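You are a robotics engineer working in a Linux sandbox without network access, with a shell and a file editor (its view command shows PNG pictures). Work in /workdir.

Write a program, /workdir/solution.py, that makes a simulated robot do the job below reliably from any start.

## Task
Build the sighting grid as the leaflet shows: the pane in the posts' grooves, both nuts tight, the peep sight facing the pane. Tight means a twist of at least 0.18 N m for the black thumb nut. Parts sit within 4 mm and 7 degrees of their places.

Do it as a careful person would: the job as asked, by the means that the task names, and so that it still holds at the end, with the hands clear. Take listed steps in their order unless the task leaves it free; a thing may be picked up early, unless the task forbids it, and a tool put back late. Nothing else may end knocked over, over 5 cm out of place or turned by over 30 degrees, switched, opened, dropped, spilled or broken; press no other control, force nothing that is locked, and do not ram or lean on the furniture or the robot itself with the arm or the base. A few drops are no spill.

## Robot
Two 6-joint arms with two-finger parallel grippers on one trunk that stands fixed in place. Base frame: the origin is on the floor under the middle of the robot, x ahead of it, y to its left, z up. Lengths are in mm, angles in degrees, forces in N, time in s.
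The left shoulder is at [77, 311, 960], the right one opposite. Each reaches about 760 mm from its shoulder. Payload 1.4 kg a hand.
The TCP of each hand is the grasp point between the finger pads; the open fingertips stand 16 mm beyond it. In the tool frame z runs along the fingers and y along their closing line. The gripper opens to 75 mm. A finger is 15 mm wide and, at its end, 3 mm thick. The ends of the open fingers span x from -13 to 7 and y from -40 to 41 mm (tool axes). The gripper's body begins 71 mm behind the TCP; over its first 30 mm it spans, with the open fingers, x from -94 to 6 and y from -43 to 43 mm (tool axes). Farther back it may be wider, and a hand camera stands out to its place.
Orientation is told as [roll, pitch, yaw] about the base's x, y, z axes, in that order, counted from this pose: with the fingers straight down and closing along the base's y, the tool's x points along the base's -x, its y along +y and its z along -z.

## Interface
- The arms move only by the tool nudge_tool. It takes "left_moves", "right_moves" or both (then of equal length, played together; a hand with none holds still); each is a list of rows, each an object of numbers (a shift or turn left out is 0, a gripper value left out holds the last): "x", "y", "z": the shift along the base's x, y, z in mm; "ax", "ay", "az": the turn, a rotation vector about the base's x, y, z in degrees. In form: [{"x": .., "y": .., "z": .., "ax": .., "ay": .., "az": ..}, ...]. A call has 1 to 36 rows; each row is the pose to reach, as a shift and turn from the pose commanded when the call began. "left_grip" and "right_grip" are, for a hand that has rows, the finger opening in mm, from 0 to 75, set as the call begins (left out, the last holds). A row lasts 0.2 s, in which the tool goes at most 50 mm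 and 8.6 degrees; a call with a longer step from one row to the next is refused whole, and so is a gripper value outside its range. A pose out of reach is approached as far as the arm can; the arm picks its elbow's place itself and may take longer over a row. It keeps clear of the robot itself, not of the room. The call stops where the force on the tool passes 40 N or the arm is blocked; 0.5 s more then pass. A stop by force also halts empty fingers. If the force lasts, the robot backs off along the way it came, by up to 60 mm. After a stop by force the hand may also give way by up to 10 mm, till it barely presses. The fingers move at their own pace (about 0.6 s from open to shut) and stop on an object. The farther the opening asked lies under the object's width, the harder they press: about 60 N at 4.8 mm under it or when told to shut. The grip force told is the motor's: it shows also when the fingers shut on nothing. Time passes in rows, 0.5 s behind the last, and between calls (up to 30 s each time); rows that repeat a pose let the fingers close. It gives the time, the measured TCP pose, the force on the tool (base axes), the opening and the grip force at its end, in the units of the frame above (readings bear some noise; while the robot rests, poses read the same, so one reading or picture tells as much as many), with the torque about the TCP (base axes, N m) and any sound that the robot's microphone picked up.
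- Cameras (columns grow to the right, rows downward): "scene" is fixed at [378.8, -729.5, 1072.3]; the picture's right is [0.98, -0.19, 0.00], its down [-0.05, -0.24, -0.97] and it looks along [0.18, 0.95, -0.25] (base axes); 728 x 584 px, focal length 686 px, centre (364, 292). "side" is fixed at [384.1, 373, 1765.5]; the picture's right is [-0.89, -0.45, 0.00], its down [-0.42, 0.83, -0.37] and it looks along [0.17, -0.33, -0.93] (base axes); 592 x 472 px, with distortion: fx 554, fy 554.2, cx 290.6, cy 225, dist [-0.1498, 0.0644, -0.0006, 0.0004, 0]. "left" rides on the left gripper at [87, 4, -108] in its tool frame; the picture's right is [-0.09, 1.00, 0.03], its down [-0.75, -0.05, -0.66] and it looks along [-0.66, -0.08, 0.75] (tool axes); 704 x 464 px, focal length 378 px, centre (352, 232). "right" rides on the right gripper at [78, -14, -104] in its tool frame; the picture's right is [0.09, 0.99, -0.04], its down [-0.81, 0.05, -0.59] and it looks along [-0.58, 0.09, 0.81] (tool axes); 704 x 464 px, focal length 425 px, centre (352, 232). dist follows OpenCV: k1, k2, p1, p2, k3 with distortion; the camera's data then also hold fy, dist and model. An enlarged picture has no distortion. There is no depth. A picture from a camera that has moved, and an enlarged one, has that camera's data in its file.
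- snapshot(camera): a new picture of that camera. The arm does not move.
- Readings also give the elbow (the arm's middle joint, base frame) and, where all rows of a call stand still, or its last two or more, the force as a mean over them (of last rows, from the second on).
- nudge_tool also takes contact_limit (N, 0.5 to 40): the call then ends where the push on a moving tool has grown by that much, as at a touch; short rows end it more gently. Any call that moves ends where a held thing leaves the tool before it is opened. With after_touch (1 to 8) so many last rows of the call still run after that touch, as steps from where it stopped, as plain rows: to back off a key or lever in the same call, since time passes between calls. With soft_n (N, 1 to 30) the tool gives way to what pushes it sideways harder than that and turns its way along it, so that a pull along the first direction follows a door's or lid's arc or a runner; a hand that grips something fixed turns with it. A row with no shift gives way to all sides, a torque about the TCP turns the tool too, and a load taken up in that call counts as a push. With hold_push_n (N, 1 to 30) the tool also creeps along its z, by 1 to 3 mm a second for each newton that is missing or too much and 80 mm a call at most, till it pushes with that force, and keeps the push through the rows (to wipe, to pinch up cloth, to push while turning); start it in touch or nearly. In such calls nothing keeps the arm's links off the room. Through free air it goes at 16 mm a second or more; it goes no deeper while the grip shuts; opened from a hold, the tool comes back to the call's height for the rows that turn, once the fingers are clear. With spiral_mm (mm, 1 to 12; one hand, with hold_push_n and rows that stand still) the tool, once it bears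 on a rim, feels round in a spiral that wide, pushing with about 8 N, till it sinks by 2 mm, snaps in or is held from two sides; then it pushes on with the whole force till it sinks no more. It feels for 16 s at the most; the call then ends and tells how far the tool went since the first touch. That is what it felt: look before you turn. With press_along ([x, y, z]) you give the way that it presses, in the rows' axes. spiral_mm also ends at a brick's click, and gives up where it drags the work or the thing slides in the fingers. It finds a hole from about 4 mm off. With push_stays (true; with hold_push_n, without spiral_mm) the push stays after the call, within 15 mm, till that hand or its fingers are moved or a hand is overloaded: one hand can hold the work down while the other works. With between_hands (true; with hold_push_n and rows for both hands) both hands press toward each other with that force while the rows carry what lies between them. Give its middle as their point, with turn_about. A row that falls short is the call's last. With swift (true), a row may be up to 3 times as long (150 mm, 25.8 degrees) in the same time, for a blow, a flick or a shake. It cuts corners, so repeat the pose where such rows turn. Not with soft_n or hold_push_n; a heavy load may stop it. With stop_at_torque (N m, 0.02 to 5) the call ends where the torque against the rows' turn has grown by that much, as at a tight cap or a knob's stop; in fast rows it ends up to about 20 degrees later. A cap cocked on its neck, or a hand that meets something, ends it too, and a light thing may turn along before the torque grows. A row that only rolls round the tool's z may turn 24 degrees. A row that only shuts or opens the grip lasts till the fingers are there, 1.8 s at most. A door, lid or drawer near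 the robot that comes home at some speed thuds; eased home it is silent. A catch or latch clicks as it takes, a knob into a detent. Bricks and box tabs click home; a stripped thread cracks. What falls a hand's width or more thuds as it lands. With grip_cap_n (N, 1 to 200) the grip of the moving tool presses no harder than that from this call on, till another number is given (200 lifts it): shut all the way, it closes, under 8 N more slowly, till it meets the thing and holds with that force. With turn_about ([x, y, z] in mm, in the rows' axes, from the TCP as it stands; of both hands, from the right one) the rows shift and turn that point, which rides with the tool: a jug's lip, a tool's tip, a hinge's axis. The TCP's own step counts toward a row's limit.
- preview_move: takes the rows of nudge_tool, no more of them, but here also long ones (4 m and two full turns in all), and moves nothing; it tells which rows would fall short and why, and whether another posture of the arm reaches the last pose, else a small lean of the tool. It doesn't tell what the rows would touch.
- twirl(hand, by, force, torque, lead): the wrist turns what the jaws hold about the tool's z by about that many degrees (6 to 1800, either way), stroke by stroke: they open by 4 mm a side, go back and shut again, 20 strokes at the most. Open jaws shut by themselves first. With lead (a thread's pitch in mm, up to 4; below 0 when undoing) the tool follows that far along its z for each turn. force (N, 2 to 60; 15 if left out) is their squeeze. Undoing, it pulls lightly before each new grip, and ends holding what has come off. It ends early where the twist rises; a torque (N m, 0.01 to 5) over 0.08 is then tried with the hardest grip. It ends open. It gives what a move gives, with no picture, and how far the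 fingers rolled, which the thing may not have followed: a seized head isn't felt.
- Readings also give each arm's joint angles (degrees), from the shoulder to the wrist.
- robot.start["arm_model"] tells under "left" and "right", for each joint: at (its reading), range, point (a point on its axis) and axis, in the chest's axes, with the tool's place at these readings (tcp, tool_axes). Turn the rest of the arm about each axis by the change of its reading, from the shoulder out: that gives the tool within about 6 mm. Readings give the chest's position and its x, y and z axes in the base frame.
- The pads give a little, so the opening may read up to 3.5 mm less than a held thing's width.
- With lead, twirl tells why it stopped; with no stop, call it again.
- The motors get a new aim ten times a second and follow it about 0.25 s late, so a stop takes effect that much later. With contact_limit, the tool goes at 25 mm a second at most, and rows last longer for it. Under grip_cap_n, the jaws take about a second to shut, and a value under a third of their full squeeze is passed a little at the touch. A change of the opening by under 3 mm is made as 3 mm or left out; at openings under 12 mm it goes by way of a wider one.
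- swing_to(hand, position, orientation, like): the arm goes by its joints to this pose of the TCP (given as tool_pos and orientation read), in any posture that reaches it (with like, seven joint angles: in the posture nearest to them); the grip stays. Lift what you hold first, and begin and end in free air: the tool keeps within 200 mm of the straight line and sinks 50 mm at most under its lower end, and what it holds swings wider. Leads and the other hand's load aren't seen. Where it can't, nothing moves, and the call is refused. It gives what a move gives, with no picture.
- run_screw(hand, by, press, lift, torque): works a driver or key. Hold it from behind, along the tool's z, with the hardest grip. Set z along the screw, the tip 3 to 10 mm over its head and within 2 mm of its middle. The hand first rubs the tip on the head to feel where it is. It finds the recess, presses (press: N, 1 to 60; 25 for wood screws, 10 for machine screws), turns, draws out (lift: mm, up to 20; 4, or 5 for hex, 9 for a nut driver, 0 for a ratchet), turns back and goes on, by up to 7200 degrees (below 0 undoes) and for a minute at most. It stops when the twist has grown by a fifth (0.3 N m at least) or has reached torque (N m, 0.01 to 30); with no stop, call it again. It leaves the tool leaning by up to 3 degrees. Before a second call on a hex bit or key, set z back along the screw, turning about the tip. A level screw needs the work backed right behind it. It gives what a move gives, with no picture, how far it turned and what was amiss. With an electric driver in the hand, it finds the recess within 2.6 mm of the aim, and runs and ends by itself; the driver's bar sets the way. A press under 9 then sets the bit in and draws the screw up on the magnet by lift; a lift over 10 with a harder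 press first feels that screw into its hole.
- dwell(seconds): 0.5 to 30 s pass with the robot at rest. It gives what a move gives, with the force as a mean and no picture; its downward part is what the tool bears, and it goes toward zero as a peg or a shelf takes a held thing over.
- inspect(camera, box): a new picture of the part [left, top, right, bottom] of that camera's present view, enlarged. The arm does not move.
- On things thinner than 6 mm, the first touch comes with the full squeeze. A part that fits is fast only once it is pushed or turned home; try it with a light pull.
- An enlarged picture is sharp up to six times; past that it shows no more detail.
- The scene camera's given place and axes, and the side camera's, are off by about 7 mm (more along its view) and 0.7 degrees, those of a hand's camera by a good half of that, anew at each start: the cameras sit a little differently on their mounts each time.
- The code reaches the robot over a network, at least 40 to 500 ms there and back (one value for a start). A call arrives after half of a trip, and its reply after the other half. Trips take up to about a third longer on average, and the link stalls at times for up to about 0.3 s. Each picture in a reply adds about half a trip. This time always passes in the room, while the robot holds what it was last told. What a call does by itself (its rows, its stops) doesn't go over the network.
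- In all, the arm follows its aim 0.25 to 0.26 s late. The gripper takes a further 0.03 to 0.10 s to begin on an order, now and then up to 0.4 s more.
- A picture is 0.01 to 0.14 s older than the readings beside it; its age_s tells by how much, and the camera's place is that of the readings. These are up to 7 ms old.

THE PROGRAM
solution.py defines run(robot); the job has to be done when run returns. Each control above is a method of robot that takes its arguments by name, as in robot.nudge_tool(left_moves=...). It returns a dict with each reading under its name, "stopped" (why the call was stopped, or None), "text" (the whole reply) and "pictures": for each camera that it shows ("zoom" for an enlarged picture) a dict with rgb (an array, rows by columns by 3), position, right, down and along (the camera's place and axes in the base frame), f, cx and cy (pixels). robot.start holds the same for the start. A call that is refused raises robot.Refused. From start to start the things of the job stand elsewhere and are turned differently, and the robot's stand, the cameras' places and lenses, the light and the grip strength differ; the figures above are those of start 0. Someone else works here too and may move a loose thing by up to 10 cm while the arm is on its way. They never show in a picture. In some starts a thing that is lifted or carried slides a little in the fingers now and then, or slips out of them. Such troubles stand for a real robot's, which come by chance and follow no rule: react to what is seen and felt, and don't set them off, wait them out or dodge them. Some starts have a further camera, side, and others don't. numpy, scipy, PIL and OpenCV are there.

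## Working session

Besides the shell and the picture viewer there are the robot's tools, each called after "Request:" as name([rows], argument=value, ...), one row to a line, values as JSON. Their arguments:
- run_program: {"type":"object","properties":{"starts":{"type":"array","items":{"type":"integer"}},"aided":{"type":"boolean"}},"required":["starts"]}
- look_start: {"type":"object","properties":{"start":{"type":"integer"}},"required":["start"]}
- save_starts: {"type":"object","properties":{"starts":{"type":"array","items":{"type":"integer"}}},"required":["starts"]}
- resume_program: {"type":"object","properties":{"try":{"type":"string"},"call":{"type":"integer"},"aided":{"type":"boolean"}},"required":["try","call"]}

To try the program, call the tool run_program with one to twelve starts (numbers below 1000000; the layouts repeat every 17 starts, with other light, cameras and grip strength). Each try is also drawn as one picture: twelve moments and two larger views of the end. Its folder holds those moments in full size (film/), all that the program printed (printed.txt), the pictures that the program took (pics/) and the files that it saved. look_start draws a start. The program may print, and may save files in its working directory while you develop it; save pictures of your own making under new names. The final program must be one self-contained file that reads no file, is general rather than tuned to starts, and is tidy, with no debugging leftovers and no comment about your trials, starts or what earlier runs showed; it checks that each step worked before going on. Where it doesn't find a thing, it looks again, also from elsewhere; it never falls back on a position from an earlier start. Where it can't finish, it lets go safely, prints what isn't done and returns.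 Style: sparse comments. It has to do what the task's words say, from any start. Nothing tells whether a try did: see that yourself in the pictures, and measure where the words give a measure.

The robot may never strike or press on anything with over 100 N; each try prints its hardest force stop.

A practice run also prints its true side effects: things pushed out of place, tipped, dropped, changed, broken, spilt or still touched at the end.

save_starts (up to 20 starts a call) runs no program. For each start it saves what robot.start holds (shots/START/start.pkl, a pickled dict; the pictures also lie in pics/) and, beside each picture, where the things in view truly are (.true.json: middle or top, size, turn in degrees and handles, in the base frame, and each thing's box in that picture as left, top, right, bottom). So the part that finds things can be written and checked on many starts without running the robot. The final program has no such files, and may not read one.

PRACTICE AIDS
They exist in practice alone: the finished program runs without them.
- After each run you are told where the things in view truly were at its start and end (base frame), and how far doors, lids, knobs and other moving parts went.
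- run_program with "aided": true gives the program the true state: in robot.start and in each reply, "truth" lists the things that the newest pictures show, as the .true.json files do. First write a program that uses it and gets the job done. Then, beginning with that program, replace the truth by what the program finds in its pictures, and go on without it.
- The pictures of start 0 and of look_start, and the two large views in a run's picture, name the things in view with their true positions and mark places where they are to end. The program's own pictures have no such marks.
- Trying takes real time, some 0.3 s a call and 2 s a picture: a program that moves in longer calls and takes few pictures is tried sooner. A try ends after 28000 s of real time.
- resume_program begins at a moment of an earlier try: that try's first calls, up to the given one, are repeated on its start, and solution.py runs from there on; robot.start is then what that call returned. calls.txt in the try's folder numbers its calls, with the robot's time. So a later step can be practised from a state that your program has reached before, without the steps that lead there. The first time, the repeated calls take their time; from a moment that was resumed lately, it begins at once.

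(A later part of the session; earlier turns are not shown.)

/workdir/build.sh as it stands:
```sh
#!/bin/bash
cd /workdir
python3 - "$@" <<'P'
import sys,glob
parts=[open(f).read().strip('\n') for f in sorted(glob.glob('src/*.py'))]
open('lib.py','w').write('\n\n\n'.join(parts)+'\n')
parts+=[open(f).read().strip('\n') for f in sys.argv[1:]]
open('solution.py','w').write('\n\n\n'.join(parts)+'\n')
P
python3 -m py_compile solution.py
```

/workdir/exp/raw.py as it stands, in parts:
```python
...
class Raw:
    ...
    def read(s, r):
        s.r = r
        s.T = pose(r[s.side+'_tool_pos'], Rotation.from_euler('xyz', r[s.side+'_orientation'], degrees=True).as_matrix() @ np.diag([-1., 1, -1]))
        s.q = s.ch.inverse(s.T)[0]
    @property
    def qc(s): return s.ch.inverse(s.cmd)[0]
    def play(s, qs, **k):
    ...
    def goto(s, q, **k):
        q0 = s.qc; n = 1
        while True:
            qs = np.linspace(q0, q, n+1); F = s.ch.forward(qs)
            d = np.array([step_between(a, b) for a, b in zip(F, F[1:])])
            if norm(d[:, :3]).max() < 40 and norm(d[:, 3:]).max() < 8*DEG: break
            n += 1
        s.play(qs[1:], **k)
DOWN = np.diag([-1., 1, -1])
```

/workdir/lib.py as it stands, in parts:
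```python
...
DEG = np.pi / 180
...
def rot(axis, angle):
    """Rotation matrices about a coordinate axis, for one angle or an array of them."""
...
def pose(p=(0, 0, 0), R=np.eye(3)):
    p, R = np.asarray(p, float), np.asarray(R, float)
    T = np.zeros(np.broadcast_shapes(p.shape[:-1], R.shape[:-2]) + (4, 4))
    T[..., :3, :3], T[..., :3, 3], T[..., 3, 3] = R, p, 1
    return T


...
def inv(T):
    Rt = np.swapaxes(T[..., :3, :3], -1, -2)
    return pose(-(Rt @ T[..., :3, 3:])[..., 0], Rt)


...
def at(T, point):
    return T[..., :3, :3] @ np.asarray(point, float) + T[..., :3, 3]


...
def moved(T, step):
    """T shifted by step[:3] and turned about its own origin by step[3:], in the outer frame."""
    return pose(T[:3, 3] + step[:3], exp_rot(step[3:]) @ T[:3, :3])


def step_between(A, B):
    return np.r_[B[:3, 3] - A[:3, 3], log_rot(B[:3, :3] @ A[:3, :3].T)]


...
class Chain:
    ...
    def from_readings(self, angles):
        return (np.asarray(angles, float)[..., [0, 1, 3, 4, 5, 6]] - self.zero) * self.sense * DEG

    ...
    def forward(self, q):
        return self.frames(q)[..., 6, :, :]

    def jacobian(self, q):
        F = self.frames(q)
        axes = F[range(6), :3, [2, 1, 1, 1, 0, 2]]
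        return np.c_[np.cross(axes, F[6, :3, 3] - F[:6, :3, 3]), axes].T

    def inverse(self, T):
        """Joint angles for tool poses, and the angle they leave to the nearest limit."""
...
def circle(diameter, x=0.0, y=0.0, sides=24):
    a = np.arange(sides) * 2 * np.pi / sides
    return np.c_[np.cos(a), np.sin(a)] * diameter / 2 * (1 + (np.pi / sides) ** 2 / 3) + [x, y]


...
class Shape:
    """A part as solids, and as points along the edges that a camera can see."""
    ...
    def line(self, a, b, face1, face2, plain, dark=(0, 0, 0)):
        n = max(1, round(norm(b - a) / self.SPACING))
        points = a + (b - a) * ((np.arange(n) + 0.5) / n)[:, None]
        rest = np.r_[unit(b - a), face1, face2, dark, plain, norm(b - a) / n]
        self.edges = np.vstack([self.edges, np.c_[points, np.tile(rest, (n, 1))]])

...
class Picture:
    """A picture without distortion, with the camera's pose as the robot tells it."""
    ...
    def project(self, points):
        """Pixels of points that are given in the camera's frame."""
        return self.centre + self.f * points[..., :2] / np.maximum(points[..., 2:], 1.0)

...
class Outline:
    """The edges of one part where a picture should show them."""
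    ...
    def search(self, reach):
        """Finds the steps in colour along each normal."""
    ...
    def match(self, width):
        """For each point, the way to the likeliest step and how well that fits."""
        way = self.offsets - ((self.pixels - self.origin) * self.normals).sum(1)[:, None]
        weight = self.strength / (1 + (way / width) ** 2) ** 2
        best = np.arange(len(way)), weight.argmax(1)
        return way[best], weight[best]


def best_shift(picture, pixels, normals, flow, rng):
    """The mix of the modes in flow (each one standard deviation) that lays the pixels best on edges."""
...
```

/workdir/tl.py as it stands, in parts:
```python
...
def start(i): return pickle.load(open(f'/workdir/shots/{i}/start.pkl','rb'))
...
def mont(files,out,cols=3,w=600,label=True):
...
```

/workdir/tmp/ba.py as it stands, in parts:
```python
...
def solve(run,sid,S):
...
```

```bash
cd /workdir && python3 - <<'E'
import re
s=open('exp/raw.py').read()
s=s.replace("        s.q = s.ch.inverse(s.T)[0]\n","""        q0 = s.ch.from_readings(r[s.side+'_joint angles']); w = 1/np.r_[[.058*DEG]*6, [.105]*3, [.058*DEG]*3]
        s.q = q0+np.linalg.lstsq(np.vstack([np.eye(6), s.ch.jacobian(q0)])*w[:, None], np.r_[np.zeros(6), step_between(s.ch.forward(q0), s.T)]*w, rcond=None)[0]
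""")
open('exp/raw.py','w').write(s)
E
cat > exp/e6.py <<'E'
import time
def run(robot):
    np.set_printoptions(precision=2,suppress=True,linewidth=250,floatmode='fixed')
    a = Raw(robot, 'right'); rng=np.random.default_rng(0)
    A = np.array([.95, 2.45, -1.15, -1.15, 1.05, .95])*DEG
    for p,t in (((430,-60,930),15),((570,-60,940),45)):
      q0 = a.ch.inverse(pose(p, rot(2, .5)@rot(1, -t*DEG)@DOWN))[0]
      a.goto(q0); a.play([q0]*4)
      for name,cyc,amps in (('two',(1,-1),np.linspace(1.7,1.1,8)),('four',(1,0,-1,0),np.linspace(1.4,.95,6))):
        R=[]; t0=time.time()
        for i in range(8):
            g=q0+rng.normal(size=6)*.4*DEG
            rows=[g+A*f*c for f in amps for c in cyc]+[g]
            a.play(rows,**({'swift':True} if name=='two' else {}))
            R.append(np.r_[(a.q-g)/DEG,step_between(a.ch.forward(g),a.T)[:3]])
        print(name,time.time()-t0,np.mean(R,0),np.std(R,0))
        R=[]
        for f in (1,1.2,1.4,1.7):
            a.play([g+A*f*c for c in cyc*3]+[g],swift=name=='two'); q=a.q
            a.play([g-A*f*c for c in cyc*3]+[g],swift=name=='two'); print('  swing',f,(a.q-q)/DEG)
E
./build.sh exp/raw.py exp/e6.py
```

```text
(no output)
```

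Request:
run_program(starts=[13], aided=true)

```text
start 13: the program ran to its end; ended at 257 s after 68 calls; force stops 0; side effects: none; picture: runs/013_start13/film.png
truly, at the start (base frame, mm): grid frame base middle [480.0, 27.0, 757.0], turned -92.0 degrees; grooved post middle [375.0, 255.0, 828.0], turned -179.0 degrees; grooved post middle [437.0, 253.0, 828.0], turned -173.0 degrees; grid pane middle [560.0, -140.0, 804.0], turned 4.0 degrees; top rail middle [296.0, -158.0, 753.0], turned 86.0 degrees; sight stem middle [483.0, 191.0, 772.0], turned 160.0 degrees; peep sight middle [288.0, 121.0, 768.0], turned -64.0 degrees; black thumb nut middle [294.0, 206.0, 754.0], turned -142.0 degrees; black thumb nut middle [595.0, 30.0, 754.0], turned 95.0 degrees; thick thumb middle [351.0, 429.0, 774.0], turned -148.0 degrees; brass column middle [467.0, -284.0, 823.0], turned -135.0 degrees; wrist stand middle [485.0, 558.0, 777.0], turned -46.0 degrees; prism arm middle [362.0, -313.0, 760.0], turned -26.0 degrees; column holder middle [467.0, -284.0, 760.0], turned -135.0 degrees; pane holder middle [560.0, -138.0, 758.0], turned -86.0 degrees; long finger joint middle [425.0, 756.0, 781.0], turned -96.0 degrees
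truly, at the end (base frame, mm): grid frame base middle [480.0, 27.0, 757.0], turned -92.0 degrees; grooved post middle [375.0, 255.0, 828.0], turned -179.0 degrees; grooved post middle [437.0, 253.0, 828.0], turned -173.0 degrees; grid pane middle [560.0, -140.0, 804.0], turned 4.0 degrees; top rail middle [296.0, -158.0, 753.0], turned 86.0 degrees; sight stem middle [483.0, 191.0, 772.0], turned 160.0 degrees; peep sight middle [288.0, 121.0, 768.0], turned -64.0 degrees; black thumb nut middle [294.0, 206.0, 754.0], turned -142.0 degrees; black thumb nut middle [595.0, 30.0, 754.0], turned 95.0 degrees; pane holder middle [560.0, -138.0, 758.0], turned -86.0 degrees; thick thumb middle [351.0, 429.0, 774.0], turned -148.0 degrees; leaflet middle [760.0, 81.0, 879.0], turned -93.0 degrees; brass column middle [467.0, -284.0, 823.0], turned -135.0 degrees; column holder middle [467.0, -284.0, 760.0], turned -135.0 degrees; wrist stand middle [485.0, 558.0, 777.0], turned -46.0 degrees; prism arm middle [362.0, -313.0, 760.0], turned -26.0 degrees
two 14.333488702774048 [ 0.05  0.45  0.30 -0.02  0.07  0.15 -1.43 -0.58 -4.71] [0.06 0.18 0.14 0.17 0.13 0.16 0.83 0.48 1.19]
  swing 1 [ 0.06  0.01  0.00 -0.01  0.05 -0.02]
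  swing 1.2 [ 0.03  0.16 -0.18 -0.04  0.01  0.06]
  swing 1.4 [ 0.03 -0.20  0.29 -0.00  0.04 -0.03]
  swing 1.7 [-0.03  0.41 -0.75 -0.16  0.08  0.03]
four 18.388158321380615 [ 0.02  0.21  0.18  0.09  0.00 -0.02 -1.15 -0.60 -2.42] [0.05 0.08 0.16 0.09 0.10 0.13 0.56 0.35 0.33]
  swing 1 [0.16 0.00 0.02 0.05 0.14 0.08]
  swing 1.2 [ 0.05  0.34 -0.20 -0.13  0.10 -0.07]
  swing 1.4 [ 0.07  1.12 -0.92 -0.18  0.07 -0.11]
  swing 1.7 [ 0.52  2.17 -1.02 -0.28  0.30 -0.13]
two 15.177371263504028 [ 0.04  0.44  0.27  0.00  0.12  0.06 -1.24 -0.42 -6.06] [0.09 0.20 0.21 0.24 0.13 0.16 0.89 1.17 1.68]
  swing 1 [-0.03  0.03 -0.06  0.03 -0.02 -0.01]
  swing 1.2 [-0.04 -0.06  0.02 -0.05 -0.08  0.02]
  swing 1.4 [ 0.03  0.02 -0.02  0.08  0.06  0.01]
  swing 1.7 [-0.06  0.27  0.00 -0.18  0.11  0.01]
four 19.576518297195435 [ 0.04  0.18  0.30  0.01  0.07  0.01 -1.28 -0.39 -3.80] [0.05 0.08 0.11 0.15 0.08 0.05 0.60 0.46 1.25]
  swing 1 [-0.03  0.01  0.01 -0.01  0.03  0.07]
  swing 1.2 [-0.04  0.01  0.22 -0.20 -0.15  0.06]
  swing 1.4 [ 0.12  0.58 -0.59  0.22  0.05  0.09]
  swing 1.7 [ 0.44  1.42 -0.35 -0.43  0.13  0.21]
```

```bash
cd /workdir
python3 - < tmp/an4.py | grep -v "^\['mount', 'off', 'root'\(, 'grav'\)\?\(, 'gain'\|, 'play'\)\?\]"
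```

```text
008_start1 left raw mean [-0.8  -2.68  5.99  0.78 -3.23 -1.99] sd [3.07 3.62 3.38 0.38 0.46 0.4 ]
['mount', 'off', 'root', 'grav', 'play', 'gain', 'sg', 'tool'] [0.36 0.33 0.45 0.09 0.07 0.05]
      mount [ 1.13  0.48 -1.24 -0.02  0.04  0.01]
      off [-0.25  0.25 -0.65 -1.82 -1.28  1.53]
      root [-9.72 -2.58  0.22  0.21 -0.82  0.  ]
      grav [-0.    0.04  0.07  0.12 -0.31 -0.  ]
      play [-0.2  -0.05 -0.03 -0.03 -0.1  -0.11]
      gain [ 0.14  0.3   0.26 -0.   -0.19  0.07]
      sg [-0.    0.01 -0.02 -0.04  0.05  0.  ]
      tool [ 0.46  2.83 -2.23 -0.08 -0.03  0.74]
008_start1 right raw mean [ 1.86 -4.52 -2.4  -1.67  0.92  1.51] sd [1.22 2.33 1.86 0.76 0.34 0.2 ]
['mount', 'off', 'root', 'grav', 'play', 'gain', 'sg', 'tool'] [0.24 0.4  0.35 0.07 0.08 0.05]
      mount [-0.26  0.24 -0.01 -0.01 -0.01 -0.02]
      off [-0.28 -0.8  -0.59  1.17 -0.73 -0.96]
      root [ 5.53 -0.48 -0.51 -0.22 -0.68 -0.  ]
      grav [-0.    0.19  0.09  0.57 -0.1   0.  ]
      play [-0.17 -0.11 -0.06 -0.05 -0.1  -0.07]
      gain [-0.05 -1.    0.2   0.35 -0.22 -0.02]
      sg [-0.   -0.02 -0.02  0.05  0.04  0.  ]
      tool [-0.94 -0.47  0.05  0.4   0.06 -0.83]
008_start13 left raw mean [-3.29 -3.97  4.89 -0.55 -2.55  0.27] sd [0.85 3.04 1.9  0.73 0.23 0.19]
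['mount', 'off', 'root', 'grav', 'play', 'gain', 'sg', 'tool'] [0.34 0.38 0.39 0.06 0.07 0.04]
      mount [-0.34  0.05 -0.8  -0.01 -0.02 -0.  ]
      off [-0.2  -0.68  0.06 -2.34 -0.99 -0.31]
      root [-10.21  -0.89   1.25   0.08  -0.06  -0.  ]
      grav [-0.    0.08 -0.04  0.29  0.19  0.  ]
      play [-0.17 -0.05 -0.03 -0.04 -0.07 -0.08]
      gain [-0.01 -0.07  0.17  0.05 -0.06  0.01]
      sg [-0.   -0.02  0.    0.02  0.05  0.  ]
      tool [ 0.51 -0.95 -0.8   0.28 -0.22 -0.04]
008_start13 right raw mean [ -2.52 -10.59  -0.37  -2.47   2.19   1.68] sd [2.17 2.62 2.08 0.78 0.26 0.22]
['mount', 'off', 'root', 'grav', 'play', 'gain', 'sg', 'tool'] [0.38 0.5  0.24 0.06 0.05 0.06]
      mount [-0.1  -0.11 -1.3   0.01  0.01 -0.01]
      off [-0.07 -0.73 -0.37  2.73 -0.42 -0.9 ]
      root [10.03 -1.32 -0.28 -0.23 -0.18 -0.  ]
      grav [ 0.    0.11  0.02  0.59 -0.02 -0.  ]
      play [-0.19 -0.07 -0.01 -0.04 -0.09 -0.09]
      gain [ 0.17 -0.42  0.18  0.18 -0.44 -0.03]
      sg [-0.   -0.02 -0.01  0.07 -0.01  0.  ]
      tool [ 3.3  -0.23 -2.11  0.11  0.13 -0.83]
```

```bash
cd /workdir && cat > tmp/f1.py <<'E'
from lib import *; from tl import *
ims=[]
for i,h in ((1,'left'),(7,'right')):
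    s=start(i); p=Picture(h,s['pictures'][h])
    T=pose(s[h+'_tool_pos'],Rotation.from_euler('xyz',s[h+'_orientation'],degrees=True).as_matrix()@np.diag([-1.,1,-1]))
    M=inv(p.told)@T
    im=cv2.resize(np.uint8(255*(p.rgb[...,::-1]/255)**.5),None,fx=2,fy=2,interpolation=cv2.INTER_CUBIC)
    for sg in(1,-1):
        for x,y,z in ((7,0,16),(7,3,16),(-5,0,16),(7,0,-10),(7,7,-10),(7,0,-54),(7,23,-54),(-17,0,0),(-27,0,-13),(-54,0,-41)):
            u,v=p.project(at(M,(x,sg*(37.5+y),z)))*2+.5
            cv2.circle(im,(int(u),int(v)),3,(0,0,255),-1)
    ims.append(im[260:])
mont(ims,'tmp/a.png',1,1408)
E
python3 - < tmp/f1.py
```

```text
(no output)
```

View /workdir/tmp/a.png

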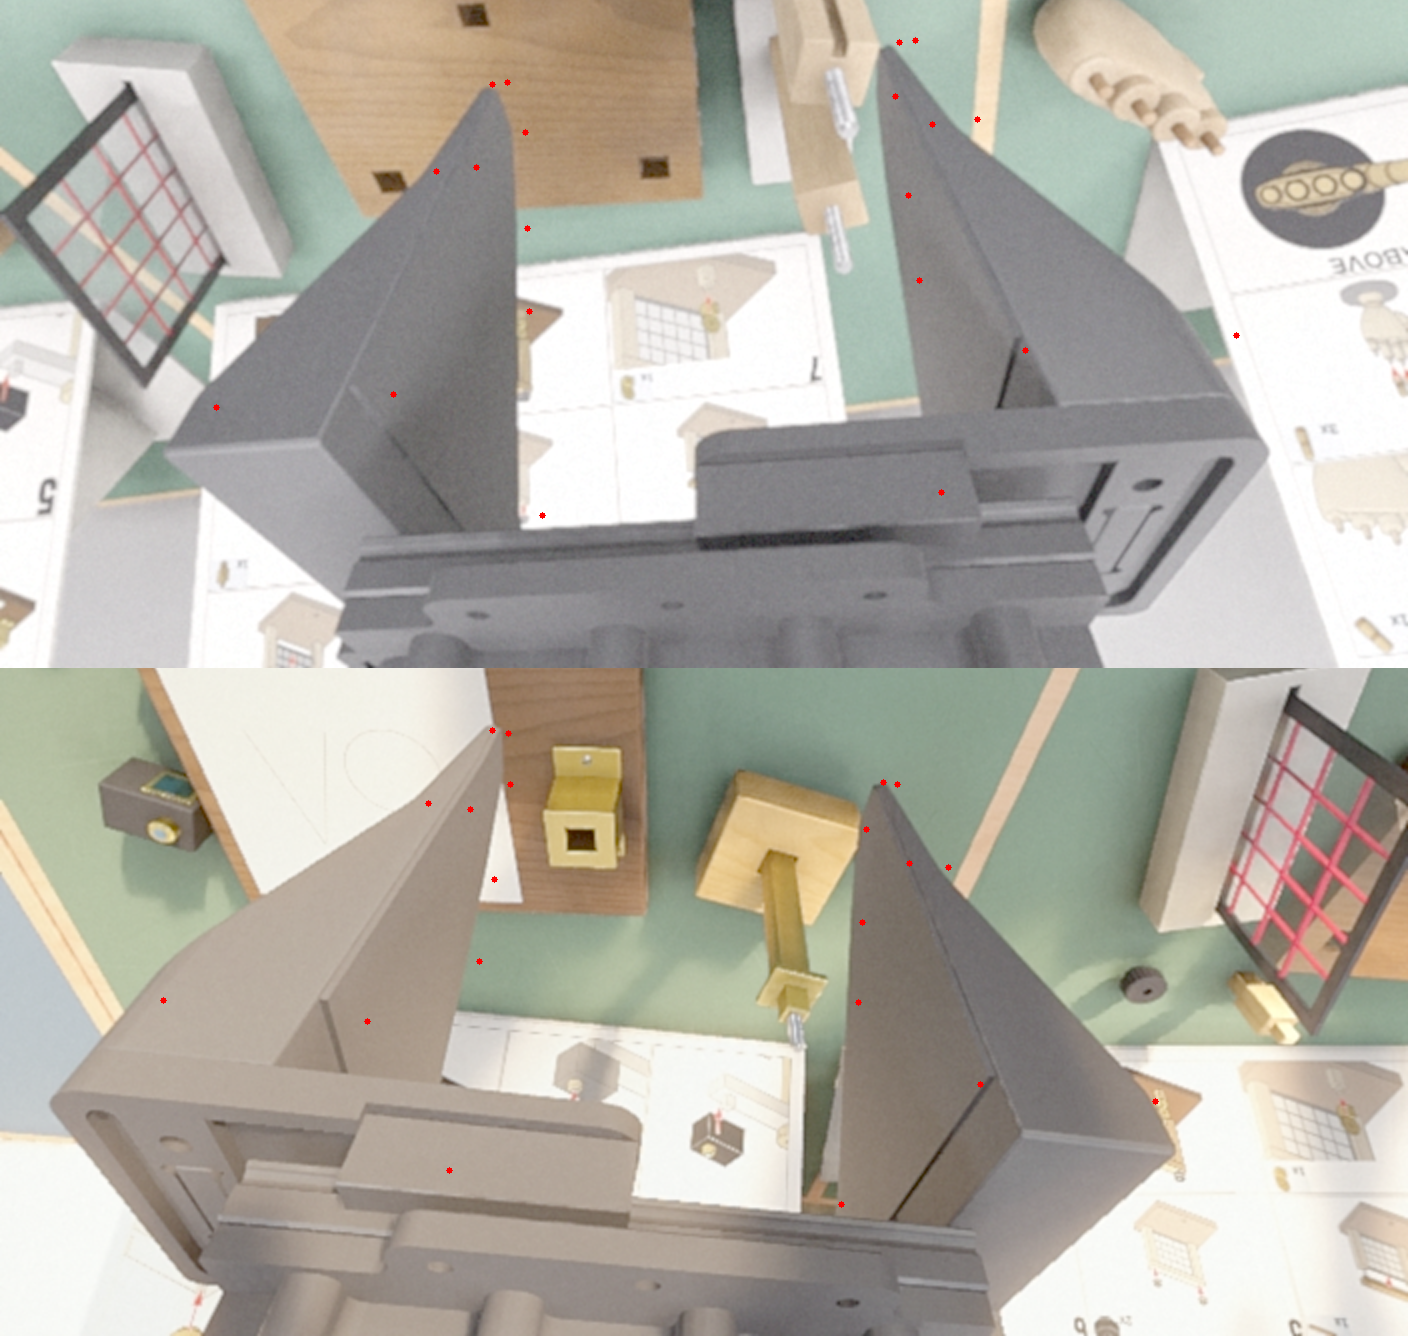

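```bash
cd /workdir && sed -i '/if shape.colour == "black":/,+1d' src/30_vision.py && ./build.sh && cat > tmp/f2.py <<'E'
from lib import *; from tl import *
import os
np.set_printoptions(precision=2,suppress=True,linewidth=200)
rng=np.random.default_rng(0)
ZT=np.array([15,4,-8,-25,-46,-60.]); ZX=np.array([16,10,0,-13,-25,-38.])
par=np.r_[2.5,4.5,6.5,13,21.5,24, -5,-10,-17,-27,-38,-51.]
def shape(par):
    S=Shape('black'); X=np.array([1.,0,0])
    for sg in(1,-1):
        P=np.c_[np.full(6,7.),sg*(37.5+par[:6]),ZT]
        for a,b in zip(P,P[1:]): S.line(a,b,X,X,False)
        P=np.vstack([(6,sg*37.5,16),np.c_[par[6:],np.full(6,sg*37.5),ZX]]); Y=np.array([0,-sg,0.])
        for a,b in zip(P,P[1:]): S.line(a,b,Y,-Y,False)
    return S
D=[]
for i in sorted(map(int,os.listdir('shots'))):
    s=start(i)
    for h in('left','right'):
        p=Picture(h,s['pictures'][h])
        T=pose(s[h+'_tool_pos'],Rotation.from_euler('xyz',s[h+'_orientation'],degrees=True).as_matrix()@np.diag([-1.,1,-1]))
        eye=inv(T)@p.told; D.append([p,eye,eye.copy()])
    if len(D)>=120: break
def rel(eye):
    A=-np.eye(6); A[:3,3:]=np.cross(np.eye(3),-eye[:3,3]); return A
sd=np.r_[[2.5]*3,[.25*DEG]*3]; I=np.eye(4); S=shape(par); sc=[]
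print('mounts',np.min([d[1][:3,3] for d in D],0),np.max([d[1][:3,3] for d in D],0),np.min([d[1][:3,2] for d in D],0),np.max([d[1][:3,2] for d in D],0),min(d[0].f for d in D),max(d[0].f for d in D),{tuple(d[0].size) for d in D})
for d in D:
    p,eye,_=d; o=Outline(p,eye,S,I,[]); z,s=best_shift(p,o.pixels,o.normals,o.flow@rel(eye)*sd,rng); d[1]=moved(eye,z*sd); sc.append(s); del p.edge_distance
print(np.sort(sc)[:10])
for w in(3,2,1.5,1,1,1,1):
    S=shape(par); Hs=np.eye(12)*.1; gs=np.zeros(12); st=[]; q=[]
    for p,eye,e0 in D:
        o=Outline(p,eye,S,I,[]); o.search(6); r,wt=o.match(w); q.append(wt.mean()); wt=wt*.3
        out=np.abs(o.points[:,0]-7)<.01
        B=np.c_[np.array([np.interp(-o.points[:,2],-ZT,e) for e in np.eye(6)]).T*(out*np.sign(o.points[:,1])*o.rows[:,1])[:,None],np.array([np.interp(-o.points[:,2],-ZX,e) for e in np.eye(6)]).T*(~out*o.rows[:,0])[:,None]]
        A=o.rows@rel(eye); H=A.T@(A*wt[:,None])+np.diag(1/sd**2); g=A.T@(wt*r)+step_between(eye,e0)/sd**2; C=A.T@(B*wt[:,None]); Hi=np.linalg.inv(H)
        Hs+=B.T@(B*wt[:,None])-C.T@Hi@C; gs+=B.T@(wt*r)-C.T@Hi@g; st.append((Hi,g,C))
    dp=np.linalg.solve(Hs,gs); par+=dp
    for d,(Hi,g,C) in zip(D,st): d[1]=moved(d[1],Hi@(g-C@dp))
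    print(par,np.mean(q),np.min(q))
E=np.array([step_between(I,inv(d[2])@d[1]) for d in D])/[1,1,1,DEG,DEG,DEG]; print(E.mean(0),E.std(0),abs(E).max(0))
ims=[]
for k in list(np.argsort(q)[:2])+[2,15]:
    p,eye,_=D[k]; im=p.rgb[...,::-1].copy()
    for u,v in Outline(p,eye,S,I,[]).pixels: cv2.circle(im,(int(u*16),int(v*16)),12,(255,0,255),-1,16,4)
    ims.append(im)
mont(ims,'tmp/a.png',2,700)
E
python3 - < tmp/f2.py
```

```text
mounts [  75.01  -14.6  -109.35] [  90.21   14.81 -102.53] [-0.68 -0.13  0.73] [-0.54  0.13  0.84] 343.1 434.3 {(np.int64(704), np.int64(464))}
[0.29 0.32 0.34 0.34 0.36 0.37 0.39 0.41 0.43 0.44]
[  2.64   4.77   6.57  13.13  22.11  24.46  -4.48  -9.99 -18.39 -26.63 -34.63 -47.9 ] 0.6884394866243314 0.37097525226463895
[  2.61   4.74   6.48  13.07  22.07  24.52  -4.5  -10.2  -18.52 -26.73 -34.56 -44.71] 0.7241481448719488 0.3728906162121359
[  2.49   4.64   6.33  12.92  21.91  24.54  -4.56 -10.32 -18.62 -26.82 -34.66 -44.1 ] 0.7207388212819092 0.3390508964632907
[  2.43   4.6    6.27  12.86  21.83  24.6   -4.55 -10.3  -18.62 -26.83 -34.71 -43.94] 0.6605193846941446 0.28051893753192186
[  2.39   4.56   6.21  12.8   21.76  24.65  -4.54 -10.3  -18.62 -26.84 -34.75 -43.85] 0.6641092864540664 0.2791650160267328
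[  2.34   4.53   6.16  12.75  21.7   24.69  -4.55 -10.31 -18.65 -26.86 -34.77 -43.81] 0.6662450534970972 0.2822775916109138
[  2.31   4.5    6.11  12.7   21.65  24.72  -4.57 -10.33 -18.67 -26.88 -34.79 -43.79] 0.6679064156522706 0.28459680628379247
[-0.05 -0.55  0.76  0.02 -0.    0.01] [2.07 2.32 4.17 0.09 0.11 0.16] [5.38 5.45 9.32 0.21 0.28 0.41]
```

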